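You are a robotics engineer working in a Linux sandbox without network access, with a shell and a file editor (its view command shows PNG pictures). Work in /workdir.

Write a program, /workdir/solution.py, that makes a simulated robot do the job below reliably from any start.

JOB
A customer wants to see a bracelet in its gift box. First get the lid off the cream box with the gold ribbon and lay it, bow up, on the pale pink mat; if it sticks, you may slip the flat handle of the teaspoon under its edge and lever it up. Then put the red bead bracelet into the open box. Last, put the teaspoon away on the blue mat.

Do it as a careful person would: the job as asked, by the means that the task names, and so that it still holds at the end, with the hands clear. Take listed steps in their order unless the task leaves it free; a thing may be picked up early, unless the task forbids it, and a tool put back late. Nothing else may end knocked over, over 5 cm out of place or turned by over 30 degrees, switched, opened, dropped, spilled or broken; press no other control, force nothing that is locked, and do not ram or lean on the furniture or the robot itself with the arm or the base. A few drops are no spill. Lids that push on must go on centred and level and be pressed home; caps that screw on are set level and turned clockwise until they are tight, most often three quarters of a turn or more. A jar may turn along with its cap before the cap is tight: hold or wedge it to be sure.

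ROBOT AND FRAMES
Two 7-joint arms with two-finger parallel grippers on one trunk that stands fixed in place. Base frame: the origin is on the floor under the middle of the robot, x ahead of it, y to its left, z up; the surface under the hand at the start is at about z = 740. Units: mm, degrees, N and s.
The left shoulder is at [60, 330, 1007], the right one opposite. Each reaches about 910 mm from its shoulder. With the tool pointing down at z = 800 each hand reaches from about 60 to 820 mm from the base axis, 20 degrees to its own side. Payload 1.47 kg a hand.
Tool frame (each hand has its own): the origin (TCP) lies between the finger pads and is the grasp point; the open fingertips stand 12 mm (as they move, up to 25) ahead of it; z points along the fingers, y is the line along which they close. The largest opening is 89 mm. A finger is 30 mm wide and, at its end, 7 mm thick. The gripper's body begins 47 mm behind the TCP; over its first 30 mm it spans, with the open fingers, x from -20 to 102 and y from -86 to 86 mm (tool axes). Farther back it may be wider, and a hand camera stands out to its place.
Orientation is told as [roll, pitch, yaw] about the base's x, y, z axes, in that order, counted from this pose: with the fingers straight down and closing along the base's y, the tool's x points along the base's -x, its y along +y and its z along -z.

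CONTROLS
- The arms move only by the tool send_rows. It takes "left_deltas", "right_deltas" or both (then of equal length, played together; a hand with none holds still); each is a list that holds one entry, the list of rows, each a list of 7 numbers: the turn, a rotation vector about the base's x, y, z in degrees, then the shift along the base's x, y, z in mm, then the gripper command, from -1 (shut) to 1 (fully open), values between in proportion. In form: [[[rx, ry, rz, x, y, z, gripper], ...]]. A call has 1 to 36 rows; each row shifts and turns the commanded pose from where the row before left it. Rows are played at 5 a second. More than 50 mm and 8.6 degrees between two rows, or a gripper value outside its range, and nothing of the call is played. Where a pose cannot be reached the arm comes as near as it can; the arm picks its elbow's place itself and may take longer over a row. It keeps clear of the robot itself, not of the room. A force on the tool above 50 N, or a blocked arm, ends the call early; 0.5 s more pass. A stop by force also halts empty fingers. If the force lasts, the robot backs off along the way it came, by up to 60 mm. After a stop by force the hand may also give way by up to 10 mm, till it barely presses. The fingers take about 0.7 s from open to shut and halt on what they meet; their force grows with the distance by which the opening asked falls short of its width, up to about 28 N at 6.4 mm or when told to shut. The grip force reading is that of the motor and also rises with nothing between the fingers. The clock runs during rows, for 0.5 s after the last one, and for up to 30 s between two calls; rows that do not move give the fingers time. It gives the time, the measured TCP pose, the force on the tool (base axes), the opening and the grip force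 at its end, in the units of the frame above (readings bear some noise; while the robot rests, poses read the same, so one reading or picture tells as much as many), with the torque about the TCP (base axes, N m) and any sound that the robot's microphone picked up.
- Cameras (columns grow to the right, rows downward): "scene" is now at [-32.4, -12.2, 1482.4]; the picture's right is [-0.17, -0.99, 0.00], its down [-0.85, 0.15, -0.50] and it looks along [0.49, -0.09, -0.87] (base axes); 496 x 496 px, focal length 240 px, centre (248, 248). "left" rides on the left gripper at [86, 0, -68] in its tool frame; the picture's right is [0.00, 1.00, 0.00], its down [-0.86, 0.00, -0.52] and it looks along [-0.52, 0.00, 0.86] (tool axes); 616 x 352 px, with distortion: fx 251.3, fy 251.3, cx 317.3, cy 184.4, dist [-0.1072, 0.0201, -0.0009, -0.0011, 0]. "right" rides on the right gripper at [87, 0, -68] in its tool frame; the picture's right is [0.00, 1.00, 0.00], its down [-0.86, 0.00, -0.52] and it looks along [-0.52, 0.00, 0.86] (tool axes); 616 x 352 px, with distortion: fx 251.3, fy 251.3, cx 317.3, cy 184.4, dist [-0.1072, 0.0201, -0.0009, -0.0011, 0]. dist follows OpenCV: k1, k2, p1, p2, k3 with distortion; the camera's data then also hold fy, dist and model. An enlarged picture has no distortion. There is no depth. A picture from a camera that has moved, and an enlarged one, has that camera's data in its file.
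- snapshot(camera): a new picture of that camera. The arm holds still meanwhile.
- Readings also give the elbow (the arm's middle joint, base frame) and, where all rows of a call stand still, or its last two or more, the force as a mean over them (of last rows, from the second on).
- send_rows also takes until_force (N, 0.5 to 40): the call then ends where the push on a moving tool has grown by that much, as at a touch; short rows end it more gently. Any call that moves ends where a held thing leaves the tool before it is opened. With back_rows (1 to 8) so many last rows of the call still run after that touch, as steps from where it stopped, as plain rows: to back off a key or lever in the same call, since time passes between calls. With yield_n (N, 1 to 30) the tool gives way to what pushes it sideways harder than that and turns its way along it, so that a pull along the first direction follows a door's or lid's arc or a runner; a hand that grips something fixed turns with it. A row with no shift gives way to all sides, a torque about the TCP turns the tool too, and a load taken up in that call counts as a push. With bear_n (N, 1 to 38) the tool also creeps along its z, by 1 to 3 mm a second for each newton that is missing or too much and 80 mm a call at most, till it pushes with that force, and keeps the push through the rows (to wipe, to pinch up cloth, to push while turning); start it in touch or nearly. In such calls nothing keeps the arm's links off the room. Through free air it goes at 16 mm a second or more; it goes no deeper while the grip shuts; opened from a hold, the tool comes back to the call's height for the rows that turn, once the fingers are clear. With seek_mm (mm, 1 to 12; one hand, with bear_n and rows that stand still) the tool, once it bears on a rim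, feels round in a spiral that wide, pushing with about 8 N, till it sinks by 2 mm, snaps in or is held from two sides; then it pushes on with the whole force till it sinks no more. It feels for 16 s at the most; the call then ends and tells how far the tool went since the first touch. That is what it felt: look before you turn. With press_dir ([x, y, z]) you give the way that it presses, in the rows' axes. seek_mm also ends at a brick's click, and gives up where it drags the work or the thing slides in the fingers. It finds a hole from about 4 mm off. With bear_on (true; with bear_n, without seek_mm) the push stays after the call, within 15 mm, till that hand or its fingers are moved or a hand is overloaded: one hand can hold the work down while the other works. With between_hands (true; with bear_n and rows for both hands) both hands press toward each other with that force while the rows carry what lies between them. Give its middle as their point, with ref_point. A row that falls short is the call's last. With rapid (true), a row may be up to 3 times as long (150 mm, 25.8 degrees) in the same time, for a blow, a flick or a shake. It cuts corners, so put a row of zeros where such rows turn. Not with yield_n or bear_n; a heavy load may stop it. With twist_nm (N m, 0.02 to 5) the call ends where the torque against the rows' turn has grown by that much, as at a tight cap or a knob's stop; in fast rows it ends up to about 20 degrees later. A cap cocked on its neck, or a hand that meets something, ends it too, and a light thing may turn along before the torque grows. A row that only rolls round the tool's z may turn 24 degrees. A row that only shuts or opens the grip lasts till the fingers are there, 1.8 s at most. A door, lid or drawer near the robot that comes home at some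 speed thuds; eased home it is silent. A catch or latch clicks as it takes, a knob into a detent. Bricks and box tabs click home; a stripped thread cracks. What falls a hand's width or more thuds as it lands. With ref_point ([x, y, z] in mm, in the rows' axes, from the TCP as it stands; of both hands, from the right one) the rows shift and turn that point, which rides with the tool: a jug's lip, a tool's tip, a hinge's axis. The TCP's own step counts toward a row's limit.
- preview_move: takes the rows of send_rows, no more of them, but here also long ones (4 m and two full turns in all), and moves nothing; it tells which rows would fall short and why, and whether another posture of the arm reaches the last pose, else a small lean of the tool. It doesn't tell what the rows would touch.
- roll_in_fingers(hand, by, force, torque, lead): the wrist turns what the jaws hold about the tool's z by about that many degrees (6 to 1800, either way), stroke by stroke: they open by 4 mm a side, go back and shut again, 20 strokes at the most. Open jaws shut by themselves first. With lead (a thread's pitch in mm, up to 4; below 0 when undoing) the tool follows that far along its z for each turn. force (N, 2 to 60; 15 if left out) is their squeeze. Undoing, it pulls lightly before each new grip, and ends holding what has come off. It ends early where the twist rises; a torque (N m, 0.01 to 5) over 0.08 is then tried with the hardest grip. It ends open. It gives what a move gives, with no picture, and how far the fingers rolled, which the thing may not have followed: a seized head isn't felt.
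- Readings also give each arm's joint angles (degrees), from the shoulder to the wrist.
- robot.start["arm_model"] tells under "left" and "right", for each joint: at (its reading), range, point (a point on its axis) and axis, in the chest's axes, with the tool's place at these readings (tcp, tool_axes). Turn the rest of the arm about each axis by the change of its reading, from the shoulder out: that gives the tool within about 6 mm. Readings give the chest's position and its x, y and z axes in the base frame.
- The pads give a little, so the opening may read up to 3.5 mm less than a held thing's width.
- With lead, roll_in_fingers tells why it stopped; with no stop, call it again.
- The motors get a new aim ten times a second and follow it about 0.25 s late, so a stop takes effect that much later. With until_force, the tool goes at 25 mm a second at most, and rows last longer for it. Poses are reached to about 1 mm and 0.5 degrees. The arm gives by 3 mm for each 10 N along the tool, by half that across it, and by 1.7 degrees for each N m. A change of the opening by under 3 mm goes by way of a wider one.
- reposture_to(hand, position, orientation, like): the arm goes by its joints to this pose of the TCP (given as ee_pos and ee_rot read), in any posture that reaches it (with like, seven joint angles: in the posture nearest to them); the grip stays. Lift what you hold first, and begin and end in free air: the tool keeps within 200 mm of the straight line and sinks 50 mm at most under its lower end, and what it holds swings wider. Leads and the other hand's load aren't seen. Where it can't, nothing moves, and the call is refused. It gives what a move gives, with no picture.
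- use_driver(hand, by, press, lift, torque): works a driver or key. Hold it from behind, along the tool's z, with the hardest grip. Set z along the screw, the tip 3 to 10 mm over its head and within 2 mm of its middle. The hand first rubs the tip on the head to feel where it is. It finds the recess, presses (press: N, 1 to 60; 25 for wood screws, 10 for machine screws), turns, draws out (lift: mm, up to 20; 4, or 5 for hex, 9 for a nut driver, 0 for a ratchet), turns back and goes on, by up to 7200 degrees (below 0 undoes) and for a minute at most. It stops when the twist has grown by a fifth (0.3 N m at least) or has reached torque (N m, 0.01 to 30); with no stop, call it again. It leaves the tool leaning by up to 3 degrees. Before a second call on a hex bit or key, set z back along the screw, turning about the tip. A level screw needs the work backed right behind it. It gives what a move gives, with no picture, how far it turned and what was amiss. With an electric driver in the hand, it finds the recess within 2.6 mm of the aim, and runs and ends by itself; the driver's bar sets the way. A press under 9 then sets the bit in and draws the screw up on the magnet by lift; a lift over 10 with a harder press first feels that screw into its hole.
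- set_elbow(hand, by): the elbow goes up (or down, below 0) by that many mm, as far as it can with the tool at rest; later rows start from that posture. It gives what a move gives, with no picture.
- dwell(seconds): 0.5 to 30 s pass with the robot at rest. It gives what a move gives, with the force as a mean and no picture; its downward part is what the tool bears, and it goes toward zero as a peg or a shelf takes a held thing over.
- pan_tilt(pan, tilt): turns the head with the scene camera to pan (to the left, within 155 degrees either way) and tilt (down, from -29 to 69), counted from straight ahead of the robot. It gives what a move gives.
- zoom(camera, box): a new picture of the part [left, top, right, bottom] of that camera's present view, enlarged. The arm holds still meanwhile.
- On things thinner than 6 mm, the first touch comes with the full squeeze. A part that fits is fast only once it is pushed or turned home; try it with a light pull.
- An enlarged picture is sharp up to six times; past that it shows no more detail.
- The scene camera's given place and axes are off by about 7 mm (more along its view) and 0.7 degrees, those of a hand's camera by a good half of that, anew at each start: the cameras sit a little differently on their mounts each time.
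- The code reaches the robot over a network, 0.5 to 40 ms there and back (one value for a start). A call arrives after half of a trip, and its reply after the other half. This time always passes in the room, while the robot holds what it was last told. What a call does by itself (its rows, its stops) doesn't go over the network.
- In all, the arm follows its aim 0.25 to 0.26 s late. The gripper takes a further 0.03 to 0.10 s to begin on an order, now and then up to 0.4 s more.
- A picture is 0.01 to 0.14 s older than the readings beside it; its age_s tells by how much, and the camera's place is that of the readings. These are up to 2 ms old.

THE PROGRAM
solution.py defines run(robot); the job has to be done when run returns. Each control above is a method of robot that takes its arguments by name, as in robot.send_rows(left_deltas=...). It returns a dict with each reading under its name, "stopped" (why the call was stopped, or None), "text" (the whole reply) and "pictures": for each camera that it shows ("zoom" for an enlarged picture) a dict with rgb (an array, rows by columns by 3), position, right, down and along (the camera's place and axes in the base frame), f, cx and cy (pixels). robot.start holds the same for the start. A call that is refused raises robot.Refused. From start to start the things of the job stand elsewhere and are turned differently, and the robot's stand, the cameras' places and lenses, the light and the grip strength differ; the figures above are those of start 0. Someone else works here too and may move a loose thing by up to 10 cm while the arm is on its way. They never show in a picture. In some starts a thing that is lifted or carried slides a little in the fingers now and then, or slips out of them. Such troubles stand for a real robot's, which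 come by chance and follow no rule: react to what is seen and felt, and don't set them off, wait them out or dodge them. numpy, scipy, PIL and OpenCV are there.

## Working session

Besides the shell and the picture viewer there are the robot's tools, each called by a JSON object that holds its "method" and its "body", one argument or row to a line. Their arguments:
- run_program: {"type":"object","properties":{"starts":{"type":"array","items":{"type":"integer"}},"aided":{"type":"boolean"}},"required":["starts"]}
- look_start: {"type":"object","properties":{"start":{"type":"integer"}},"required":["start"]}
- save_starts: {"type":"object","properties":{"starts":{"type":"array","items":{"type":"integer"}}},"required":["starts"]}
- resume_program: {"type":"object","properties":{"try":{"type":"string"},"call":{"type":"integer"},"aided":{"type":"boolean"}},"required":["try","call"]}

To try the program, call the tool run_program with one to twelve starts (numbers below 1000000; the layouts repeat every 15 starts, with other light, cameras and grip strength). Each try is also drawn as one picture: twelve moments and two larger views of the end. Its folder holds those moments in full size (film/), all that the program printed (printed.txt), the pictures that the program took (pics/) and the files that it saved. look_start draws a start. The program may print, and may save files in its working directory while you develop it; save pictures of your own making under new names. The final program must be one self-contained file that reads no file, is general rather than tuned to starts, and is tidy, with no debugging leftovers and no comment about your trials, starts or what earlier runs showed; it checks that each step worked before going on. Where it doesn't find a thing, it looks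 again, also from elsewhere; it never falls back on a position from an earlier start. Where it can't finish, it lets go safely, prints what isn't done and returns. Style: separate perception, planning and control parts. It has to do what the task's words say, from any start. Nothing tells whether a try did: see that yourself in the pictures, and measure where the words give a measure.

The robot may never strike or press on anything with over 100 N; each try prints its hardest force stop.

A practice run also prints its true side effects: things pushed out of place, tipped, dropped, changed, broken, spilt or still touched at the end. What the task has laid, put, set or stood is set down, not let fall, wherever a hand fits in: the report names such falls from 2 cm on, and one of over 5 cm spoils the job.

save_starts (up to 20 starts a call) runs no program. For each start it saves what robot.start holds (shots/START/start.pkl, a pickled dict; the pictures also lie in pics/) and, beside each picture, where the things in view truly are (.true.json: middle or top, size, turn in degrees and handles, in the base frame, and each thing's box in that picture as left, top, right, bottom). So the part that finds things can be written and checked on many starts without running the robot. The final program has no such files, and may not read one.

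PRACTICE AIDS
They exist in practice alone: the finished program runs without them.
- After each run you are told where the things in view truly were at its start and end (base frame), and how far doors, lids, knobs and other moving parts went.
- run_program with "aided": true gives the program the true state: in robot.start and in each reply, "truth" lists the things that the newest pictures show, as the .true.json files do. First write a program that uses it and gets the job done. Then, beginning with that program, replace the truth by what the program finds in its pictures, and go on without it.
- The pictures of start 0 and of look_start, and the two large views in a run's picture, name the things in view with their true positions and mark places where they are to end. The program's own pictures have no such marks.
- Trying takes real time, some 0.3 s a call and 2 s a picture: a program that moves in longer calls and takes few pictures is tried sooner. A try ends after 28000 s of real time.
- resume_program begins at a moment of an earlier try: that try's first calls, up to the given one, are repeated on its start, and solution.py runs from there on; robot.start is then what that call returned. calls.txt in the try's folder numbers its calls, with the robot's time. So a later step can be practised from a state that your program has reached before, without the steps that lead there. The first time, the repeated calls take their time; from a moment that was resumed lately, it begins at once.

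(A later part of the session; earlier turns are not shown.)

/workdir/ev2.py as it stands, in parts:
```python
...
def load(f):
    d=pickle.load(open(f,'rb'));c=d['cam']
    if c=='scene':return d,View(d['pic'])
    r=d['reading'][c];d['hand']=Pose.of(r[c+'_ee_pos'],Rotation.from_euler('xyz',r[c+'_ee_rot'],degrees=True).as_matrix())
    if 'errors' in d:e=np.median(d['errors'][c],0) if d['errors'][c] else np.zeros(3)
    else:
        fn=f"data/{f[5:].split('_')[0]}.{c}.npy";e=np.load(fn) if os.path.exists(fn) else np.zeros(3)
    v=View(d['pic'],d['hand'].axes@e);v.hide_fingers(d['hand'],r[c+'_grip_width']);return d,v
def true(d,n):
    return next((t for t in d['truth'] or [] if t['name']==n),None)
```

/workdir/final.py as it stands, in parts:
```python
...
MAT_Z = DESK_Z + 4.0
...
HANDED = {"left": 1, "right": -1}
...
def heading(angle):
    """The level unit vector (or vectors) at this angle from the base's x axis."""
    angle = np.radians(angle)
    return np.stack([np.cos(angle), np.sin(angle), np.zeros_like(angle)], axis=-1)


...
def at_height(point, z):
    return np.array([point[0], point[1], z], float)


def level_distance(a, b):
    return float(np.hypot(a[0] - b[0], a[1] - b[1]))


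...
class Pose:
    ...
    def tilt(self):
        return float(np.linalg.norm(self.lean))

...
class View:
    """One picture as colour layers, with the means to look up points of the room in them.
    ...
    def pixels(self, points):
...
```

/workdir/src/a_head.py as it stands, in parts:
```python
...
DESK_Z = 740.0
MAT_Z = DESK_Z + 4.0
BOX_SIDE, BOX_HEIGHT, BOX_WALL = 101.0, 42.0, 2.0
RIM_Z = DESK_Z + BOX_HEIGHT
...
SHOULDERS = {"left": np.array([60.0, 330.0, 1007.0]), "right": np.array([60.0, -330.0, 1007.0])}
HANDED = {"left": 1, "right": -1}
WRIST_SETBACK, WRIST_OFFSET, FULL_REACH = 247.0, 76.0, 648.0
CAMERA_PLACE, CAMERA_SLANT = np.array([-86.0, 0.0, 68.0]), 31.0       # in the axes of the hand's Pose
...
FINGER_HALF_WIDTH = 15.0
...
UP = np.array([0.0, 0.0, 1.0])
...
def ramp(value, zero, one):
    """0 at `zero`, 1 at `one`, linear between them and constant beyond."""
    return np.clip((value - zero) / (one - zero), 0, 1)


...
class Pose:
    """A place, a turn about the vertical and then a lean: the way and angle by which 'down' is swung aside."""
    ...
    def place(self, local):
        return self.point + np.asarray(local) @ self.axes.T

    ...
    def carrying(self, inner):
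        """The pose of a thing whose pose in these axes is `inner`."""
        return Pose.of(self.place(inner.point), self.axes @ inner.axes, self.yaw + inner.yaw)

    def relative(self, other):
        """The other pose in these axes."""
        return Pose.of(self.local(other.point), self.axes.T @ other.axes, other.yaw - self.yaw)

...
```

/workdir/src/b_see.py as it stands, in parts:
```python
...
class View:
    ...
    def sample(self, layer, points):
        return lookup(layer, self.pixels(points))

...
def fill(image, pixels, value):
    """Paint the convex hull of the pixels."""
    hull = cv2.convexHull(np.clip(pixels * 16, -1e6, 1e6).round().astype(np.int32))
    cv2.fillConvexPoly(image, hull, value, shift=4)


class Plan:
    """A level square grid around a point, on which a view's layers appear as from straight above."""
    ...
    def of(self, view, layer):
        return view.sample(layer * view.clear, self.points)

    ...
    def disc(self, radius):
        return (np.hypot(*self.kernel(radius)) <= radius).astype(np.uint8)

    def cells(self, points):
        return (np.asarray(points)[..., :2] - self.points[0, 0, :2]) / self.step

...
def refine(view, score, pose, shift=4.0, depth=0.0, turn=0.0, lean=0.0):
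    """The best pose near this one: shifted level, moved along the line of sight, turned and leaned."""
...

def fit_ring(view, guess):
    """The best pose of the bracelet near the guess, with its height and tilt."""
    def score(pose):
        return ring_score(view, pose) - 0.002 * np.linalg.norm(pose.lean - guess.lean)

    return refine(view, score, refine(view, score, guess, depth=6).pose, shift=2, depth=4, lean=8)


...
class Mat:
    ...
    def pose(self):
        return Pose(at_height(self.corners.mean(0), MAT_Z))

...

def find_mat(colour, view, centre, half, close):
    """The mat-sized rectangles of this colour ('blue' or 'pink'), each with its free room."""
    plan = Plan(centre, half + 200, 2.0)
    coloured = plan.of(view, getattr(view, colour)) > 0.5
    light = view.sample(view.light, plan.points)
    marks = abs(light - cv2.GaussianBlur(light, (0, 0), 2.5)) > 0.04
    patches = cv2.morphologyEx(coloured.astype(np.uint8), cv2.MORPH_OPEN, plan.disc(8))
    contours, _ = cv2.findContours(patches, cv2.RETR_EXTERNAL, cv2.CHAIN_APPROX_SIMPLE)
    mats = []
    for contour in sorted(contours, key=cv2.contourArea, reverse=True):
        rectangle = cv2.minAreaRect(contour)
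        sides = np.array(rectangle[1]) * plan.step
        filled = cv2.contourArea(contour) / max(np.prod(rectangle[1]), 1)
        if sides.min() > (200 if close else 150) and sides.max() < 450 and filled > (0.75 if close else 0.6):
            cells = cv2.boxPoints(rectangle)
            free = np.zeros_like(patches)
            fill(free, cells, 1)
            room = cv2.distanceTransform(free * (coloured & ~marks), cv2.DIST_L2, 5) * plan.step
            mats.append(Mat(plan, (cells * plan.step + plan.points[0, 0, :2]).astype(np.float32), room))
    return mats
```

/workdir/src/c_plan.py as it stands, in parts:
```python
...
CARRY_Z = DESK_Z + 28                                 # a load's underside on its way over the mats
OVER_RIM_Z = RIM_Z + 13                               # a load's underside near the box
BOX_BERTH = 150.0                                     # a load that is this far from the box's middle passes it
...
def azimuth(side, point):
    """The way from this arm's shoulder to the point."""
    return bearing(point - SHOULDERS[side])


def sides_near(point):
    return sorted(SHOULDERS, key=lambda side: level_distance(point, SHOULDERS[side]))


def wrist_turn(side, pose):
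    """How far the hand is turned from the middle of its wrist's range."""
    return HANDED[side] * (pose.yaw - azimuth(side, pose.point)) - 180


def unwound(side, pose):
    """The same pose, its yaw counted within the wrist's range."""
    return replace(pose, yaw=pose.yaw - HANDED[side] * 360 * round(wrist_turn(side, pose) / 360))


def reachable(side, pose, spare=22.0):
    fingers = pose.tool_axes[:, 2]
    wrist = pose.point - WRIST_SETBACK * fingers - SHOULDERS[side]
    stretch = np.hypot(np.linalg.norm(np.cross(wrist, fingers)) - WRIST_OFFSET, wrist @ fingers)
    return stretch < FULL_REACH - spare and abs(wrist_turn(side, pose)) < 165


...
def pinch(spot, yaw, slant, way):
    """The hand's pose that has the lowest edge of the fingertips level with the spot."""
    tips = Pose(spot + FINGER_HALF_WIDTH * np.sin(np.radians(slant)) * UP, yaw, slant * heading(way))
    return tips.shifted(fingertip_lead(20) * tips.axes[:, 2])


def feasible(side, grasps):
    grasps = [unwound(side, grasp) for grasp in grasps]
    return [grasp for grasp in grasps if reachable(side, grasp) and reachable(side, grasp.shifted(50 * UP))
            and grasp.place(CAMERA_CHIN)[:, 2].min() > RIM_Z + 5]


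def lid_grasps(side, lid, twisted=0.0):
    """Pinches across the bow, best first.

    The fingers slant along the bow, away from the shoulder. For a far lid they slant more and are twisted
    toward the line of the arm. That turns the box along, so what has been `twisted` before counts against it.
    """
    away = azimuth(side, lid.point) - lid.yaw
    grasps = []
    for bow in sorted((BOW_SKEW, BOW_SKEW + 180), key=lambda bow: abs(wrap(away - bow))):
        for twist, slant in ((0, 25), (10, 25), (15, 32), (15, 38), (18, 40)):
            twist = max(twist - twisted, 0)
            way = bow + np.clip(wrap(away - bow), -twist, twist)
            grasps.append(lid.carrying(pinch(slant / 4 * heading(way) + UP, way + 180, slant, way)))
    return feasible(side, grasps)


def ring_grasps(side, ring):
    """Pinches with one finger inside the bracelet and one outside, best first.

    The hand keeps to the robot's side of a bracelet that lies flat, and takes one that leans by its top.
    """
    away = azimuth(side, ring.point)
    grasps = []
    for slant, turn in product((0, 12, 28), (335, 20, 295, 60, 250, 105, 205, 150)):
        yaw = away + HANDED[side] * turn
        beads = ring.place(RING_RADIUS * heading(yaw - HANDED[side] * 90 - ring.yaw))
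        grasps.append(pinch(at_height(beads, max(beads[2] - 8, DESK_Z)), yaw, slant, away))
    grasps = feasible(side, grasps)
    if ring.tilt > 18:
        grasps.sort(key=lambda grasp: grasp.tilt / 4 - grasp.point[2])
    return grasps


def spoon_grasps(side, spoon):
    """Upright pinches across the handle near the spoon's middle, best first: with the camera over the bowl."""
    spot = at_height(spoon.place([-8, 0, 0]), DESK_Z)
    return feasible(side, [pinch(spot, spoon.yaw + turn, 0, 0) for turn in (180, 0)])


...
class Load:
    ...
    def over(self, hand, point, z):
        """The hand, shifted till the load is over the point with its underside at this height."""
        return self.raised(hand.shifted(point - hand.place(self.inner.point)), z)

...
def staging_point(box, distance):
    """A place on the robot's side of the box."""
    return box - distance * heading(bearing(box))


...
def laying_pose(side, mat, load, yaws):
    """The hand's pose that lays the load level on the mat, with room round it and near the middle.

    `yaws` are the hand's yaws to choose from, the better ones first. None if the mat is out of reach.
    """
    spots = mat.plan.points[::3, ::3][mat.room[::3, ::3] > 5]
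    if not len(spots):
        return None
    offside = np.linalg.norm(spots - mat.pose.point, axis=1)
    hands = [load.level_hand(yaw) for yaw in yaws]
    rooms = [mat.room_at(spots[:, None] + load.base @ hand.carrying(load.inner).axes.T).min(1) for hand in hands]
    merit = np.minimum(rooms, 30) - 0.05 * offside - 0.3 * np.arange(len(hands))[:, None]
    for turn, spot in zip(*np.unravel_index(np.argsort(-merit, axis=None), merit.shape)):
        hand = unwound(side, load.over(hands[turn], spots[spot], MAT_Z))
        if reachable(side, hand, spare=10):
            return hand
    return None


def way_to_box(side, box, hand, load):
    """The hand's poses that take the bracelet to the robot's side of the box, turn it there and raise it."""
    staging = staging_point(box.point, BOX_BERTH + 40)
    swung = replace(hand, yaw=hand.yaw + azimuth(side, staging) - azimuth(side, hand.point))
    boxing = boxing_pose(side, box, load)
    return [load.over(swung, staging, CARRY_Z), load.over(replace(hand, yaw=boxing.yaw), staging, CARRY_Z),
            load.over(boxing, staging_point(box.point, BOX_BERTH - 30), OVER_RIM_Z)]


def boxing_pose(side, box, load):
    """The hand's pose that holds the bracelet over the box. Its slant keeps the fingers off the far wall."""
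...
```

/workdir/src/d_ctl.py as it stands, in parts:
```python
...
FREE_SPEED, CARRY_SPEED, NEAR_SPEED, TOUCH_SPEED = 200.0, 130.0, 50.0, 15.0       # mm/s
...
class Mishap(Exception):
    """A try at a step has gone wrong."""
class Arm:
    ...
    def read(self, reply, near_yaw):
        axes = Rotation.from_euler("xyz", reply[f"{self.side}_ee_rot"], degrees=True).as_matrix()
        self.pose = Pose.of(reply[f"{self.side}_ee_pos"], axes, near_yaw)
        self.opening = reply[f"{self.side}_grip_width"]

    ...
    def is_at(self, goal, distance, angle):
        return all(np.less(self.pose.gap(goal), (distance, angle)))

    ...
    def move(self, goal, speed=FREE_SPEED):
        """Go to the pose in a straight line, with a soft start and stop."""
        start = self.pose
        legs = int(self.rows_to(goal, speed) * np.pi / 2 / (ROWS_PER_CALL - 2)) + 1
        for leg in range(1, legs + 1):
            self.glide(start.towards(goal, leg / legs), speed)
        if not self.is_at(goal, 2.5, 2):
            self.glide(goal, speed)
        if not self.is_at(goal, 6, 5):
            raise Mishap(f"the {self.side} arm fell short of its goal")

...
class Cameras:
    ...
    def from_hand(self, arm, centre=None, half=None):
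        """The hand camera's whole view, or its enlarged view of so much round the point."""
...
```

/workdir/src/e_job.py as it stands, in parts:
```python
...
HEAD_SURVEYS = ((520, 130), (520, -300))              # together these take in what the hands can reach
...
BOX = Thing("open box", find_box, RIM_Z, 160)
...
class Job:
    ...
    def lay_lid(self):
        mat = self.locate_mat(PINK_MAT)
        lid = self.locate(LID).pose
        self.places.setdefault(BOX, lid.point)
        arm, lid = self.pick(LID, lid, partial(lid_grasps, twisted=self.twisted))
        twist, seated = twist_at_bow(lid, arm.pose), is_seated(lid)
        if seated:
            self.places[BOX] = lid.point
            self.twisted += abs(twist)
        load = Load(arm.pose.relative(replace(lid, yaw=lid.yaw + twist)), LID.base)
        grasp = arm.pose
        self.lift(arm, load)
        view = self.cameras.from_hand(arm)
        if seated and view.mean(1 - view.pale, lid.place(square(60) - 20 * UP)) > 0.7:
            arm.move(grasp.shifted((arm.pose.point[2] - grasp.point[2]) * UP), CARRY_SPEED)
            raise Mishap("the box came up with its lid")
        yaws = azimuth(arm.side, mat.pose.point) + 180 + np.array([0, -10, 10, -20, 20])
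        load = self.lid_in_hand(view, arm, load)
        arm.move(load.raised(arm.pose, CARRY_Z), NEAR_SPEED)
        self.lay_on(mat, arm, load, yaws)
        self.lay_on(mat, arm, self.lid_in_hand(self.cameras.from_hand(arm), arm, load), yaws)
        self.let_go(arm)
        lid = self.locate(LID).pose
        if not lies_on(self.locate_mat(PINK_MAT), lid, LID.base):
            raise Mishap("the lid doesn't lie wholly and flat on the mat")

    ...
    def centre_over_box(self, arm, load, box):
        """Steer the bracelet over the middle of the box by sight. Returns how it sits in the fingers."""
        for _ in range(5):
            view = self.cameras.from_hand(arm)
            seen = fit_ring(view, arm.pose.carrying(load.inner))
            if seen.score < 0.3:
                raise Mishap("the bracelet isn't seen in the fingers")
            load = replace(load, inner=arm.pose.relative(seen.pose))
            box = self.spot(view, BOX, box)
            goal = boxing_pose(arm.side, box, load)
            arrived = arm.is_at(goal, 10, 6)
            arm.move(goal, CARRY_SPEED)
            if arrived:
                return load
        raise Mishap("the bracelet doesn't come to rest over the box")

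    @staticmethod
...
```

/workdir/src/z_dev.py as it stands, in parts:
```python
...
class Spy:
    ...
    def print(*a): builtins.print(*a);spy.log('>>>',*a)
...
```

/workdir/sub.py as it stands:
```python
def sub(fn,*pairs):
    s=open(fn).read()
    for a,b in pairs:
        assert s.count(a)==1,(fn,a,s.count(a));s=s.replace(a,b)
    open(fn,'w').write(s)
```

```bash
cd /workdir && tail -n 32 src/z_dev.py; cat mk.sh sl.py sub.py ev2.py; ls data | wc -l; nproc; ls -t data/*.log | head -5
```

```text
                extra=[l[:110] for l in r['text'].split('\n') if not l.startswith(('t:','left_','right_','chest','head','left joints','right joints'))]
                s.log(s.calls,w,h[0],'t%.0f'%r['t'],r[h+'_ee_pos'],np.round(r[h+'_ee_rot']).astype(int).tolist(),'F%.0f'%np.linalg.norm(r[h+'_force']),'w',r[h+'_grip_width'],np.round(r[h+'_joint angles']).astype(int).tolist(),*extra)
            return r
        return call
def run(robot):
    spy=Spy(robot);t0=time.time()
    global print
    def print(*a): builtins.print(*a);spy.log('>>>',*a)
    N={'lid':'box lid','bracelet':'red stock bracelet','spoon':'bead spoon','open box':'gift box','pink mat':'pink bead mat','blue mat':'blue bead mat'}
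    DZ={'lid':3,'open box':21,'bracelet':1.5,'spoon':1,'pink mat':2,'blue mat':2}
    def show(name,ss):
        t=spy.truth.get(N[name])
        spy.log('    see',name,*[f"{x.pose.point} y{x.pose.yaw:.0f} t{x.pose.tilt:.0f} s{getattr(x,'score',0):.2f} err{x.pose.point-t['centre']-DZ[name]*UP if t else ''}" for x in ss[:3]])
    for th in(LID,RING,SPOON,BOX,PINK_MAT,BLUE_MAT):
        def wrapped(*a,_f=th.find,_n=th.name,**k):
            ss=_f(*a,**k);show(_n,ss);return ss
        object.__setattr__(th,'find',wrapped)
    for fn,name in(('fit_lid','lid'),('fit_ring','bracelet')):
        def wrapped(*a,_f=globals()[fn],_n=name,**k):
            x=_f(*a,**k)
            if inspect.stack(0)[1].function in dir(Job):show(_n,[x])
            return x
        globals()[fn]=wrapped
    init=Job.__init__
    def init2(self,r): init(self,r);spy.job=self
    Job.__init__=init2
    if 'hack' in globals():hack(spy)
    try:_run(spy)
    except Exception:
        spy.log(traceback.format_exc());raise
    spy.log('mount',spy.job.cameras.mount_errors,'real s',round(time.time()-t0))
    builtins.print('id',spy.id)
#!/bin/bash
cd /workdir
cat src/a_head.py src/b_see.py src/c_plan.py src/d_ctl.py src/e_job.py > final.py
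if [ "$1" = dev ]; then cat final.py src/z_dev.py $2 > solution.py; else cp final.py solution.py; fi
python -c "import ast;ast.parse(open('solution.py').read());exec(open('solution.py').read())"; awk 'length>120{print FILENAME": "FNR}' final.py; wc -l final.py
import sys,re,glob,os,numpy as np
# summary of the newest n logs
n=int(sys.argv[1]);v=len(sys.argv)>2
for f in sorted(glob.glob('data/*_????.log'),key=os.path.getmtime)[-n:]:
    L=open(f).read().split('\n');print('==',os.path.basename(f),[l for l in L if l.startswith('mount')][-1:][0].replace('array','')[-150:] if any(l.startswith('mount') for l in L) else 'UNFINISHED')
    prev='';pic=''
    for k,l in enumerate(L):
        if ' PIC ' in l:pic=l
        if l.startswith('>>>') and not l.startswith('>>> The lid is') or 'REFUSED' in l or 'Error' in l:print('   ',prev[:190]);print('   ',l[:200])
        elif l.startswith('    see') and 'surveys' not in pic:
            m=re.search(r's([\d.]+) err\[(.*?)\]',l)
            if not m:print('   ',pic,l[:120])
            else:
                e=np.array(m[2].split(),float);s=float(m[1]);name=l.split()[1]
                if np.hypot(*e[:2])>(10 if name in('pink','blue') else 6) or abs(e[2])>10 or s<dict(lid=.72,bracelet=.42,spoon=.6,open=.6).get(name,0):print('   ',pic,l[:120])
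        elif re.match(r'\d+ \S+ [lr] t',l):
            q=[int(x) for x in re.findall(r'\[([^\]]*)\]',l)[2].split(',')];F=int(re.search(r' F(\d+)',l)[1])
            if abs(q[6])>172 or abs(q[0])>120 or abs(q[4])>80 or F>8 or 'short' in l or 'left the tool' in l:print('   ',l[:230])
            prev=l
def sub(fn,*pairs):
    s=open(fn).read()
    for a,b in pairs:
        assert s.count(a)==1,(fn,a,s.count(a));s=s.replace(a,b)
    open(fn,'w').write(s)
import glob,pickle,sys,time,os
exec(open('final.py').read())
cv2.setNumThreads(1)
np.set_printoptions(precision=1,suppress=True,linewidth=170)
def load(f):
    d=pickle.load(open(f,'rb'));c=d['cam']
    if c=='scene':return d,View(d['pic'])
    r=d['reading'][c];d['hand']=Pose.of(r[c+'_ee_pos'],Rotation.from_euler('xyz',r[c+'_ee_rot'],degrees=True).as_matrix())
    if 'errors' in d:e=np.median(d['errors'][c],0) if d['errors'][c] else np.zeros(3)
    else:
        fn=f"data/{f[5:].split('_')[0]}.{c}.npy";e=np.load(fn) if os.path.exists(fn) else np.zeros(3)
    v=View(d['pic'],d['hand'].axes@e);v.hide_fingers(d['hand'],r[c+'_grip_width']);return d,v
def true(d,n):
    return next((t for t in d['truth'] or [] if t['name']==n),None)
808
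2
data/69f61e8_1cd1.log
data/508d513_d40c.log
data/54c744a_527b.log
data/4c2172d_221b.log
data/4c2172d_a79a.log
```

```bash
cd /workdir && cat > /tmp/e1.py <<'EOF'
from sub import sub
sub('src/b_see.py',
('''def fit_ring(view, guess):
    """The best pose of the bracelet near the guess, with its height and tilt."""''',
'''def fit_ring(view, guess, depth=6.0):
    """The best pose of the bracelet near the guess, with its tilt. With no `depth`, its height is taken as known."""'''),
('refine(view, score, guess, depth=6).pose, shift=2, depth=4, lean=8)','refine(view, score, guess, depth=depth).pose, shift=2, depth=depth * 2 / 3, lean=8)'),
('''    contours, _ = cv2.findContours(patches, cv2.RETR_EXTERNAL, cv2.CHAIN_APPROX_SIMPLE)
''','''    patches = ndimage.binary_fill_holes(cv2.morphologyEx(patches, cv2.MORPH_CLOSE, plan.disc(16)))
    patches = cv2.morphologyEx(patches.astype(np.uint8), cv2.MORPH_OPEN, plan.disc(44))
    contours, _ = cv2.findContours(patches, cv2.RETR_EXTERNAL, cv2.CHAIN_APPROX_SIMPLE)
'''))
EOF
cat > evm.py <<'EOF'
exec(open('ev2.py').read())
fs=sorted(glob.glob('data/*locate_mat*.pkl'),key=os.path.getmtime)
print(len(fs))
for f in fs:
    d,v=load(f)
    if d['cam']=='scene':continue
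    col='pink' if 'lay_lid' in f else 'blue'
    t=d['all'].get(col+' bead mat') if 'all' in d else true(d,col+' bead mat')
    if not t:continue
    c=at_height(t['centre'],MAT_Z);t0=time.time()
    ms=find_mat(col,v,c,110,True)
    s=''
    for m in ms:
        sd=sorted(np.linalg.norm(m.corners[[1,2]]-m.corners[[0,1]],axis=1))[::-1]
        s+=f"{(m.pose.point-c)[:2]} {np.array(sd)-t['size'][:2]} "
    print(f[5:20],col,s,'%.1f'%(time.time()-t0))
EOF
./mk.sh >/dev/null; python evm.py > /tmp/m0.txt; PYTHONPATH=. python /tmp/e1.py; ./mk.sh; python evm.py > /tmp/m1.txt; paste /tmp/m0.txt <(cut -c21- /tmp/m1.txt)
```

```text
1164 final.py
38	
4c2172d_a79a_07 pink [9. 4.] [3.2 1.5]  0.0	 [8.9 3.9] [2.8 1.3]  0.0
4c2172d_a79a_15 pink [5.3 1.6] [-2.2 -3. ]  0.0	 [5.4 1.6] [-2.2 -3.1]  0.0
4c2172d_a79a_28 blue [2.5 1.6] [-4.7 -4.6]  0.0	 [2.5 1.7] [-4.9 -4.6]  0.0
4c2172d_a79a_34 blue [2.5 1.6] [-5.1 -4.6]  0.0	 [2.6 1.7] [-5.4 -4.7]  0.0
69f61e8_1cd1_04 pink [ 2.6 -1. ] [-2.8 -2. ]  0.0	 [ 2.6 -1. ] [-2.8 -2. ]  0.0
4c2172d_221b_04 pink [ 4.8 -0.3] [-2.2 -2.9]  0.0	 [ 4.8 -0.4] [-2.2 -2.9]  0.0
508d513_d40c_04 pink [ 3.2 -1.8] [-1.5  0.3]  0.0	 [ 3.2 -1.7] [-1.5  0.3]  0.0
54c744a_527b_04 pink [15.2  2.8] [-2.2 26.2]  0.0	 [6.4 3.2] [-2.5  8.3]  0.0
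69f61e8_1cd1_11 pink [ 2. -1.] [-2.8 -1.6]  0.0	 [ 2. -1.] [-2.6 -1.8]  0.0
4c2172d_221b_15 pink [4.9 0.6] [-1.9 -2.7]  0.0	 [4.9 0.5] [-2.2 -2.7]  0.0
508d513_d40c_15 pink [ 3.  -2.2] [-1.6  0.2]  0.0	 [  2.2 -36.6] [-49.9 -21.1]  0.0
54c744a_527b_15 pink [15.4  2.8] [-2.8 26.5]  0.0	 [5.4 3.1] [-2.8  6.4]  0.0
69f61e8_1cd1_18 pink [ 2.2 -0.9] [-2.8 -2.2]  0.0	 [ 2.2 -0.9] [-2.8 -2.2]  0.0
4c2172d_221b_27 blue [3.8 1.1] [-4.9 -4.8]  0.0	 [3.8 0.8] [-5.4 -4.8]  0.0
54c744a_527b_27 blue [ 1.6 -4.4] [-6.3 -4.8]  0.0	 [ 1.6 -4.4] [-6.3 -4.8]  0.0
69f61e8_1cd1_28 pink [ 2.1 -0.8] [-2.1 -1.8]  0.0	 [ 2.1 -0.8] [-2.1 -1.8]  0.0
508d513_d40c_29 blue [ 3.9 -1.4] [-5.3 -4.8]  0.0	 [ 3.7 -1.6] [-5.3 -4.8]  0.0
4c2172d_221b_33 blue [3.4 1.8] [-4.8 -4.7]  0.0	 [3.5 1.9] [-5.2 -4.9]  0.0
54c744a_527b_33 blue [ 1.2 -4. ] [-6.2 -4.8]  0.0	 [ 1.1 -3.8] [-6.8 -4.8]  0.0
508d513_d40c_35 blue [ 3.2 -1.9] [-4.8 -4.1]  0.0	 [ 3.3 -1.6] [-5.2 -4.4]  0.0
69f61e8_1cd1_40 blue [-1.1 -0.2] [-6.6 -5.6]  0.0	 [-1.1 -0.1] [-6.6 -5.7]  0.0
69f61e8_1cd1_45 blue [-1.3  0.4] [-6.5 -5.4]  0.0	 [-1.3  0.4] [-6.5 -5.5]  0.0
69f61e8_1cd1_51 blue [-1.1  0.3] [-6.5 -5.5]  0.0	 [-1.2  0.3] [-6.5 -5.8]  0.0
```

```bash
cd /workdir && cat > /tmp/e2.py <<'EOF'
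from sub import sub
s=open('src/b_see.py').read()
a=s.index('def find_mat(')
s=s[:a]+'''def covered_rectangle(points, step):
    """The corners of the rectangle that a patch of grid points covers, without what juts out of it."""
    turn = cv2.minAreaRect(points.astype(np.float32))[2]
    axes = heading([turn, turn + 90])[:, :2]
    spans = []
    for offsets in (points @ axes.T).T:
        counts, edges = np.histogram(offsets, np.arange(offsets.min(), offsets.max() + 2 * step, 2 * step))
        covered = np.flatnonzero(counts >= 0.45 * counts.max())
        spans.append(edges[[covered[0], covered[-1] + 1]])
    return (np.array(list(product(*spans)))[[0, 1, 3, 2]] @ axes).astype(np.float32)


def find_mat(colour, view, centre, half, close):
    """The mat-sized rectangles of this colour ('blue' or 'pink'), each with its free room."""
    plan = Plan(centre, half + 200, 2.0)
    coloured = plan.of(view, getattr(view, colour)) > 0.5
    light = view.sample(view.light, plan.points)
    marks = abs(light - cv2.GaussianBlur(light, (0, 0), 2.5)) > 0.04
    opened = cv2.morphologyEx(coloured.astype(np.uint8), cv2.MORPH_OPEN, plan.disc(8))
    patches, _ = ndimage.label(ndimage.binary_fill_holes(opened))
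    areas = np.bincount(patches.ravel())[1:] * plan.step ** 2
    mats = []
    for patch in sorted(np.flatnonzero(areas > 100 ** 2), key=lambda patch: -areas[patch]):
        corners = covered_rectangle(plan.points[patches == patch + 1][:, :2], plan.step)
        sides = np.linalg.norm(corners[1:3] - corners[:2], axis=1)
        filled = areas[patch] / sides.prod()
        if sides.min() > (200 if close else 150) and sides.max() < 450 and filled > (0.7 if close else 0.6):
            free = np.zeros_like(opened)
            fill(free, plan.cells(corners), 1)
            room = cv2.distanceTransform(free * (coloured & ~marks), cv2.DIST_L2, 5) * plan.step
            mats.append(Mat(plan, corners, room))
    return mats
'''
open('src/b_see.py','w').write(s)
EOF
PYTHONPATH=. python /tmp/e2.py; ./mk.sh; python evm.py > /tmp/m1.txt; paste /tmp/m0.txt <(cut -c21- /tmp/m1.txt); ls shots | tr '\n' ' '; ls data/*surveys*.pkl | wc -l
```

```text
1172 final.py
38	
4c2172d_a79a_07 pink [9. 4.] [3.2 1.5]  0.0	 [9.2 3.9] [3. 1.]  0.0
4c2172d_a79a_15 pink [5.3 1.6] [-2.2 -3. ]  0.0	 [5.3 2.2] [-1. -3.]  0.0
4c2172d_a79a_28 blue [2.5 1.6] [-4.7 -4.6]  0.0	 [2.7 2. ] [-4. -5.]  0.0
4c2172d_a79a_34 blue [2.5 1.6] [-5.1 -4.6]  0.0	 [2.7 2.2] [-4. -5.]  0.0
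69f61e8_1cd1_04 pink [ 2.6 -1. ] [-2.8 -2. ]  0.0	 [ 3. -2.] [-5. -3.]  0.0
4c2172d_221b_04 pink [ 4.8 -0.3] [-2.2 -2.9]  0.0	 [4.9 0.2] [-1. -3.]  0.0
508d513_d40c_04 pink [ 3.2 -1.8] [-1.5  0.3]  0.0	 [ 2.8 -1.5] [-1.  1.]  0.0
54c744a_527b_04 pink [15.2  2.8] [-2.2 26.2]  0.0	 [1.9 3.7] [-1. -3.]  0.0
69f61e8_1cd1_11 pink [ 2. -1.] [-2.8 -1.6]  0.0	 [ 2.7 -0.1] [-1. -3.]  0.0
4c2172d_221b_15 pink [4.9 0.6] [-1.9 -2.7]  0.0	 [5.1 1. ] [-1. -3.]  0.0
508d513_d40c_15 pink [ 3.  -2.2] [-1.6  0.2]  0.0	 [ 2.6 -1.9] [-1.  1.]  0.0
54c744a_527b_15 pink [15.4  2.8] [-2.8 26.5]  0.0	 [2.2 2.1] [-5. -3.]  0.0
69f61e8_1cd1_18 pink [ 2.2 -0.9] [-2.8 -2.2]  0.0	 [ 2.6 -0.1] [-1. -3.]  0.0
4c2172d_221b_27 blue [3.8 1.1] [-4.9 -4.8]  0.0	 [3.9 1.5] [-4. -5.]  0.0
54c744a_527b_27 blue [ 1.6 -4.4] [-6.3 -4.8]  0.0	 [ 1.7 -5.2] [-8. -5.]  0.0
69f61e8_1cd1_28 pink [ 2.1 -0.8] [-2.1 -1.8]  0.0	 [ 2.7 -0.2] [-1. -3.]  0.0
508d513_d40c_29 blue [ 3.9 -1.4] [-5.3 -4.8]  0.0	 [ 4.  -0.8] [-4. -5.]  0.0
4c2172d_221b_33 blue [3.4 1.8] [-4.8 -4.7]  0.0	 [3.5 2.2] [-4. -5.]  0.0
54c744a_527b_33 blue [ 1.2 -4. ] [-6.2 -4.8]  0.0	 [ 1.3 -4.9] [-8. -5.]  0.0
508d513_d40c_35 blue [ 3.2 -1.9] [-4.8 -4.1]  0.0	 [ 3.7 -1.5] [-4. -5.]  0.0
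69f61e8_1cd1_40 blue [-1.1 -0.2] [-6.6 -5.6]  0.0	 [-1.5 -0.9] [-8. -5.]  0.0
69f61e8_1cd1_45 blue [-1.3  0.4] [-6.5 -5.4]  0.0	 [-1.5 -0.3] [-8. -5.]  0.0
69f61e8_1cd1_51 blue [-1.1  0.3] [-6.5 -5.5]  0.0	 [-1.4 -0.4] [-8. -5.]  0.0
0 1 10 11 12 13 14 15 16 17 18 19 2 20 21 22 23 24 25 26 27 28 29 3 30 31 32 33 34 4 5 6 7 8 9 30
```

```bash
cd /workdir && cat > evs.py <<'EOF'
exec(open('ev2.py').read())
fs=sorted(glob.glob('data/*.pkl'),key=os.path.getmtime)
n=0;bad=0;errs=[]
for f in fs:
    d=pickle.load(open(f,'rb'))
    if d.get('cam')!='scene':continue
    v=View(d['pic'])
    for col in('pink','blue'):
        t=true(d,col+' bead mat')
        if not t:continue
        c=at_height(t['centre'],MAT_Z)
        px=v.pixels(c)
        if not(60<px[0]<436 and 60<px[1]<436):continue
        ms=find_mat(col,v,at_height(min(HEAD_SURVEYS,key=lambda p:level_distance(p,c)),MAT_Z),360,False);n+=1
        e=[level_distance(m.pose.point,c) for m in ms]
        errs.append(e[0] if e else 999)
        if not e or e[0]>30 or len(e)>1:print(f[5:40],col,px,np.array(e))
print(n,np.percentile(errs,[50,90,100]))
EOF
python evs.py
```

```text
s2r14_01_survey.pkl pink [312.9 277.2] [  6.1 524.9]
s1r14_01_survey.pkl pink [311. 258.] [ 12.7 664.8]
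s110r15_01_survey.pkl pink [299.7 215.3] [ 18.6 579.2]
s115r15_01_survey.pkl pink [309.6 279.1] [  2.9 570.4]
s114r15_01_survey.pkl pink [300.1 245.1] [ 19.6 582.6]
s113r15_01_survey.pkl pink [319.  214.4] [ 11.6 534.4]
s111r15_01_survey.pkl pink [305.7 262.2] [ 11.3 570.8]
s117r15_01_survey.pkl pink [314.4 273.2] [ 11.2 529.2]
s105r15_01_survey.pkl pink [313.6 264.6] [ 11.5 488.4]
s108r15_01_survey.pkl pink [302.6 264.7] [  6.9 563.5]
s116r15_01_survey.pkl pink [280.1 234.5] [  8.3 531.5]
s112r15_01_survey.pkl pink [314.8 277.6] [ 13.3 512.9]
s112r15_01_survey.pkl blue [221.8 288. ] [66.9]
s119r15_01_survey.pkl pink [297.9 241.8] [ 21.8 556.2]
s112r15_02_surveyz.pkl blue [273.9 254. ] [68.1]
72 [ 7.7 18.7 68.1]
```

```bash
cd /workdir && grep -E "box_bracelet" data/4c2172d_221b.log | cut -c1-200 | head -50; awk '/^==/{printf "\n%s ",$2} /bead spoon|gift box|red stock/{printf "%s %s %s %s | ", $1,$3,$4,$5}' layouts.txt | tr -d '[],' | cut -c1-120
```

```text
39 box_bracelet.locate.look_down_on.go.rest.travel r t51 [320.3, -330.2, 1177.4] [0, 0, -180] F1 w 88.8 [0, -37, 0, 114, 0, 102, 0]
40 box_bracelet.locate.look_down_on.go.travel l t54 [623.0, 79.2, 1019.0] [0, 31, 156] F1 w 88.5 [21, 7, 4, 112, -1, 30, 1]
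41 PIC 16 left snapshot box_bracelet.locate.look_down_on.calibrate
42 PIC 17 left zoom box_bracelet.locate.look_down_on
43 box_bracelet.locate.leads.surveys.rest.travel l t56 [319.7, 330.5, 1176.8] [0, 0, -180] F1 w 88.5 [0, -37, 0, 114, 0, 103, 0]
44 PIC 18 scene zoom box_bracelet.locate.leads.surveys
45 box_bracelet.locate.look_down_on.go.travel l t58 [574.3, 298.5, 992.0] [0, 22, 177] F1 w 88.5 [2, -6, 2, 128, 0, 36, 0]
46 PIC 19 left zoom box_bracelet.locate.look_down_on
47 box_bracelet.pick.go.travel l t62 [597.6, 268.8, 980.4] [0, 0, -29] F1 w 88.5 [17, 13, -11, 98, 3, 69, 156]
48 box_bracelet.pick.move l t64 [599.1, 268.3, 848.0] [0, 0, -29] F1 w 32.0 [16, 22, -11, 109, 5, 49, 154]
49 PIC 20 left snapshot box_bracelet.pick
50 box_bracelet.pick.descend.feel l t67 [596.5, 266.5, 793.6] [0, 0, -29] F1 w 32.0 [16, 27, -10, 112, 6, 42, 154]
51 PIC 21 left snapshot box_bracelet.pick
52 box_bracelet.pick.descend.feel l t70 [598.6, 267.9, 764.6] [0, 0, -29] F2 w 32.0 [16, 31, -10, 111, 8, 38, 152] stopped in row 11 (left hand): the force on the tool changed by as much as was asked;
53 box_bracelet.pick.take.grip l t71 [598.7, 268.1, 765.0] [0, 0, -29] F1 w 21.3 [16, 31, -10, 111, 8, 38, 152]
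54 box_bracelet.pick.take.grip l t72 [598.8, 267.9, 765.0] [0, 0, -29] F3 w 14.4 [16, 31, -10, 111, 8, 38, 152]
55 box_bracelet.lift.move l t74 [598.9, 267.7, 797.3] [0, 0, -29] F1 w 14.4 [16, 27, -10, 111, 7, 42, 153]
56 box_bracelet.move l t78 [479.4, 20.9, 796.5] [0, 0, -55] F0 w 14.4 [37, 23, -1, 116, 1, 40, 161]
57 box_bracelet.move l t84 [505.1, 23.2, 797.4] [0, 0, -175] F1 w 14.4 [16, 28, 20, 111, -14, 43, 50]
58 box_bracelet.move l t90 [529.8, 25.7, 797.1] [0, 0, 66] F1 w 14.4 [-3, 38, 42, 105, -32, 50, -60]
59 box_bracelet.move l t92 [585.3, 35.0, 850.9] [-28, 0, 66] F2 w 14.0 [-5, 26, 33, 118, -50, 17, -46]
60 PIC 22 left snapshot box_bracelet.centre_over_box
61 box_bracelet.centre_over_box.move l t94 [704.5, 42.3, 854.9] [-28, 0, 66] F1 w 14.0 [-4, 43, 34, 93, -45, 27, -61]
62 PIC 23 left snapshot box_bracelet.centre_over_box
63 box_bracelet.centre_over_box.move l t95 [705.2, 40.0, 855.9] [-28, 0, 66] F1 w 14.0 [-4, 43, 34, 92, -45, 27, -61]
64 box_bracelet.lower_into_box.feel l t99 [704.7, 39.8, 794.2] [-28, 0, 66] F1 w 14.3 [0, 49, 28, 92, -49, 21, -57] stopped in row 18 (left hand): the force on the tool changed by as much as was asked
65 box_bracelet.lower_into_box.feel l t101 [704.8, 38.7, 778.1] [-28, 0, 66] F2 w 14.0 [1, 50, 26, 91, -50, 20, -56]
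66 box_bracelet.let_go.release.grip l t102 [703.9, 39.6, 776.0] [-28, 0, 66] F0 w 23.7 [1, 50, 26, 91, -50, 20, -56]
67 box_bracelet.let_go.withdraw.move l t104 [605.9, 84.4, 979.7] [-28, 0, 66] F1 w 23.7 [-28, 12, 54, 116, -20, 29, -76]
68 box_bracelet.let_go.withdraw.grip l t106 [606.0, 84.4, 979.7] [-28, 0, 66] F1 w 88.8 [-28, 12, 54, 116, -20, 29, -76]
69 box_bracelet.locate.look_down_on.go.travel l t108 [624.9, 81.1, 1019.1] [0, 31, 156] F1 w 88.8 [23, 7, 1, 112, 0, 30, 0]
70 PIC 24 left zoom box_bracelet.locate.look_down_on
71 box_bracelet.locate.look_down_on.go.travel l t110 [637.2, 70.0, 985.3] [0, 31, 156] F1 w 88.8 [-9, 15, 35, 111, -18, 27, 12]
72 PIC 25 left zoom box_bracelet.locate.look_down_on

0 bead 363.0 256.0 747.0 | gift 690.0 50.0 761.0 | red bracelet 612.0 294.0 | 
1 bead 270.0 277.0 747.0 | gift 590.0 50.0 761.0 | red bracelet 453.0 275.0 | 
2 bead 466.0 212.0 747.0 | gift 790.0 0.0 761.0 | red bracelet 605.0 228.0 | 
3 bead 476.0 260.0 747.0 | gift 790.0 50.0 761.0 | red bracelet 716.0 266.0 | 
4 bead 430.0 291.0 747.0 | gift 740.0 50.0 761.0 | red bracelet 659.0 259.0 | 
5 bead 503.0 260.0 747.0 | gift 790.0 50.0 761.0 | red bracelet 632.0 258.0 | 
6 bead 505.0 307.0 747.0 | gift 790.0 100.0 761.0 | red bracelet 680.0 310.0 | 
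7 bead 394.0 329.0 747.0 | gift 740.0 100.0 761.0 | red bracelet 645.0 329.0 | 
8 bead 400.0 350.0 747.0 | gift 740.0 100.0 761.0 | red bracelet 639.0 322.0 | 
9 bead 520.0 270.0 747.0 | gift 790.0 50.0 761.0 | red bracelet 647.0 272.0 | 
10 bead 552.0 272.0 747.0 | gift 790.0 50.0 761.0 | red bracelet 724.0 258.0 | 
11 bead 486.0 234.0 747.0 | gift 790.0 50.0 761.0 | red bracelet 707.0 272.0 | 
12 bead 546.0 274.0 747.0 | gift 790.0 50.0 761.0 | red bracelet 720.0 280.0 | 
13 bead 520.0 270.0 747.0 | gift 790.0 50.0 761.0 | red bracelet 635.0 271.0 | 
14 bead 413.0 338.0 747.0 | gift 740.0 100.0 761.0 | red bracelet 557.0 317.0 | 
```

```bash
cd /workdir && cat > /tmp/e3.py <<'EOF'
from sub import sub
sub('src/a_head.py',
('WRIST_SETBACK, WRIST_OFFSET, FULL_REACH = 247.0, 76.0, 648.0','WRIST_SETBACK, WRIST_OFFSET, LEAST_REACH, FULL_REACH = 247.0, 76.0, 136.0, 648.0'),
('BOX_SIDE, BOX_HEIGHT, BOX_WALL = 101.0, 42.0, 2.0','BOX_SIDE, BOX_HEIGHT = 101.0, 42.0'))
sub('src/c_plan.py',
('    return stretch < FULL_REACH - spare and','    return LEAST_REACH + spare < stretch < FULL_REACH - spare and'),
('''    tips = Pose(spot + FINGER_HALF_WIDTH * np.sin(np.radians(slant)) * UP''','''    tips = Pose(spot + FINGER_HALF_WIDTH * np.sin(np.radians(abs(slant))) * UP'''),
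('''def lid_grasps(side, lid, twisted=0.0):
    """Pinches across the bow, best first.

    The fingers slant along the bow, away from the shoulder. For a far lid they slant more and are twisted
    toward the line of the arm. That turns the box along, so what has been `twisted` before counts against it.
    """
    away = azimuth(side, lid.point) - lid.yaw
''','''def lid_grasps(side, lid, goal, twisted):
    """Pinches across the bow with which the lid can be taken to the goal, best first.

    Unless all is near, the fingers slant along the bow, away from the shoulder. For a far lid they slant more
    and are twisted toward the line of the arm. That turns the box along, so what has been `twisted` before
    counts against it.
    """
    away = azimuth(side, lid.point) - lid.yaw
    upright = [(0, 0)] if level_distance(goal, SHOULDERS[side]) < 620 else []
'''),
('for twist, slant in ((0, 25), (10, 25), (15, 32), (15, 38), (18, 40)):','for twist, slant in upright + [(0, 25), (10, 25), (15, 32), (15, 38), (18, 40)]:'),
('product((0, 12, 28), (335,','product((0, 12, -12, 28), (335,'),
('''    """Upright pinches across the handle near the spoon's middle, best first: with the camera over the bowl."""
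    spot = at_height(spoon.place([-8, 0, 0]), DESK_Z)
    return feasible(side, [pinch(spot, spoon.yaw + turn, 0, 0) for turn in (180, 0)])
''','''    """Pinches across the handle near the spoon's middle, best first: upright, with the camera over the bowl."""
    spot = at_height(spoon.place([-8, 0, 0]), DESK_Z)
    return feasible(side, [pinch(spot, spoon.yaw + turn, slant, azimuth(side, spot))
                           for slant, turn in product((0, -8, -16, 12), (180, 0))])
'''),
('''    staging = staging_point(box.point, BOX_BERTH + 40)
    swung = replace(hand, yaw=hand.yaw + azimuth(side, staging) - azimuth(side, hand.point))
    boxing = boxing_pose(side, box, load)
    return [load.over(swung, staging, CARRY_Z), load.over(replace(hand, yaw=boxing.yaw), staging, CARRY_Z),
            load.over(boxing, staging_point(box.point, BOX_BERTH - 30), OVER_RIM_Z)]
''','''    turning, waiting = staging_point(box.point, BOX_BERTH + 40), staging_point(box.point, BOX_BERTH - 30)
    boxing = boxing_pose(side, box, load)
    swung = hand.yaw + azimuth(side, turning) - azimuth(side, hand.point)
    lean = boxing.lean * ramp(level_distance(waiting, SHOULDERS[side]), 500, 620)
    return [load.over(replace(hand, yaw=swung + np.clip(boxing.yaw - swung, -30, 30)), turning, CARRY_Z),
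            load.over(replace(hand, yaw=boxing.yaw), turning, CARRY_Z),
            load.over(replace(boxing, lean=lean), waiting, OVER_RIM_Z)]
'''))
sub('src/d_ctl.py',('if not self.is_at(goal, 6, 5):','if not self.is_at(goal, 10, 6):'))
sub('src/e_job.py',
('partial(lid_grasps, twisted=self.twisted)','partial(lid_grasps, goal=mat.pose.point, twisted=self.twisted)'),
('''        for _ in range(5):
            view = self.cameras.from_hand(arm)
            seen = fit_ring(view, arm.pose.carrying(load.inner))
            if seen.score < 0.3:
                raise Mishap("the bracelet isn't seen in the fingers")
            load = replace(load, inner=arm.pose.relative(seen.pose))
            box = self.spot(view, BOX, box)
            goal = boxing_pose(arm.side, box, load)
            arrived = arm.is_at(goal, 10, 6)
            arm.move(goal, CARRY_SPEED)
            if arrived:
                return load
        raise Mishap("the bracelet doesn't come to rest over the box")
''','''        load = self.ring_in_hand(self.cameras.from_hand(arm), arm, load)
        arm.move(boxing_pose(arm.side, box, load), CARRY_SPEED)
        for _ in range(4):
            view = self.cameras.from_hand(arm)
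            box, load = self.spot(view, BOX, box), self.ring_in_hand(view, arm, load)
            goal = boxing_pose(arm.side, box, load)
            arrived = arm.is_at(goal, 10, 6)
            arm.move(goal, CARRY_SPEED)
            if arrived:
                return load
        raise Mishap("the bracelet doesn't come to rest over the box")

    @staticmethod
    def ring_in_hand(view, arm, load):
        seen = fit_ring(view, arm.pose.carrying(load.inner), depth=0)
        if seen.score < 0.3:
            raise Mishap("the bracelet isn't seen in the fingers")
        return replace(load, inner=arm.pose.relative(seen.pose))
'''))
EOF
PYTHONPATH=. python /tmp/e3.py; ./mk.sh dev; cat > evp.py <<'EOF'
exec(open('ev2.py').read())
import re
txt=open('layouts.txt').read().split('== ')[1:]
for t in txt:
    g=lambda n:(lambda m:Pose(eval(m[1]),float(m[2])))(re.search(n+r' (\[.*?\]) \[.*?\] (\S+)',t))
    sp,rg,lid,pm=g('bead spoon'),g('red stock bracelet'),g('box lid'),g('pink bead mat')
    s=t.split()[0]+' '
    for name,p,fn in(('spoon',sp,spoon_grasps),('ring',rg,ring_grasps),('lid',replace(lid,point=at_height(lid.point,785)),partial(lid_grasps,goal=pm.point,twisted=0))):
        for side in sides_near(p.point):
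            G=fn(side,p);s+=f"| {name} {side[0]} {len(G)} "+(f"t{G[0].tilt:.0f} w{wrist_turn(side,G[0]):.0f} " if G else '')
    print(s)
EOF
python evp.py
```

```text
1182 final.py
0 | spoon l 7 t0 w39 | spoon r 6 t0 w39 | ring l 28 t0 w158 | ring r 1 t28 w69 | lid l 5 t25 w32 | lid r 5 t25 w23 
1 | spoon l 3 t8 w22 | spoon r 6 t0 w65 | ring l 28 t0 w159 | ring r 14 t0 w116 | lid l 6 t25 w36 | lid r 7 t0 w28 
2 | spoon l 7 t0 w40 | spoon r 4 t0 w31 | ring l 28 t0 w158 | ring r 6 t12 w116 | lid l 3 t32 w17 | lid r 3 t32 w1 
3 | spoon l 7 t0 w39 | spoon r 2 t12 w26 | ring l 22 t0 w157 | ring r 0 | lid l 5 t25 w29 | lid r 3 t32 w5 
4 | spoon l 7 t0 w16 | spoon r 2 t12 w50 | ring l 28 t0 w158 | ring r 1 t28 w69 | lid l 5 t25 w31 | lid r 5 t25 w21 
5 | spoon l 3 t0 w11 | spoon r 2 t12 w-129 | ring l 28 t0 w158 | ring r 2 t28 w69 | lid l 5 t25 w29 | lid r 3 t32 w5 
6 | spoon l 7 t0 w-157 | spoon r 0 | ring l 26 t0 w158 | ring r 0 | lid l 5 t25 w26 | lid r 0 
7 | spoon l 7 t0 w141 | spoon r 2 t12 w-77 | ring l 28 t0 w158 | ring r 0 | lid l 5 t25 w27 | lid r 3 t32 w9 
8 | spoon l 3 t0 w-14 | spoon r 0 | ring l 28 t0 w158 | ring r 0 | lid l 5 t25 w27 | lid r 3 t32 w9 
9 | spoon l 8 t0 w98 | spoon r 2 t12 w-38 | ring l 28 t0 w158 | ring r 1 t28 w69 | lid l 5 t25 w29 | lid r 3 t32 w5 
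10 | spoon l 7 t0 w-137 | spoon r 0 | ring l 21 t0 w157 | ring r 0 | lid l 5 t25 w29 | lid r 3 t32 w5 
11 | spoon l 3 t0 w9 | spoon r 2 t12 w57 | ring l 24 t0 w157 | ring r 0 | lid l 5 t25 w29 | lid r 3 t32 w5 
12 | spoon l 7 t0 w141 | spoon r 0 | ring l 22 t0 w157 | ring r 0 | lid l 5 t25 w29 | lid r 3 t32 w5 
13 | spoon l 8 t0 w98 | spoon r 2 t12 w-38 | ring l 28 t0 w158 | ring r 1 t28 w69 | lid l 5 t25 w29 | lid r 3 t32 w5 
14 | spoon l 3 t0 w6 | spoon r 2 t12 w56 | ring l 28 t0 w158 | ring r 2 t28 w69 | lid l 5 t25 w27 | lid r 3 t32 w9 
```

```bash
cd /workdir && cat > /tmp/e4.py <<'EOF'
from sub import sub
sub('src/c_plan.py',('hand = unwound(side, load.over(hands[turn], spots[spot], MAT_Z))','hand = load.over(hands[turn], spots[spot], MAT_Z)'))
sub('src/e_job.py',('azimuth(arm.side, mat.pose.point) + 180 + np.array','azimuth(arm.side, mat.pose.point) + HANDED[arm.side] * 180 + np.array'))
EOF
PYTHONPATH=. python /tmp/e4.py; ./mk.sh dev
```

```text
1182 final.py
```

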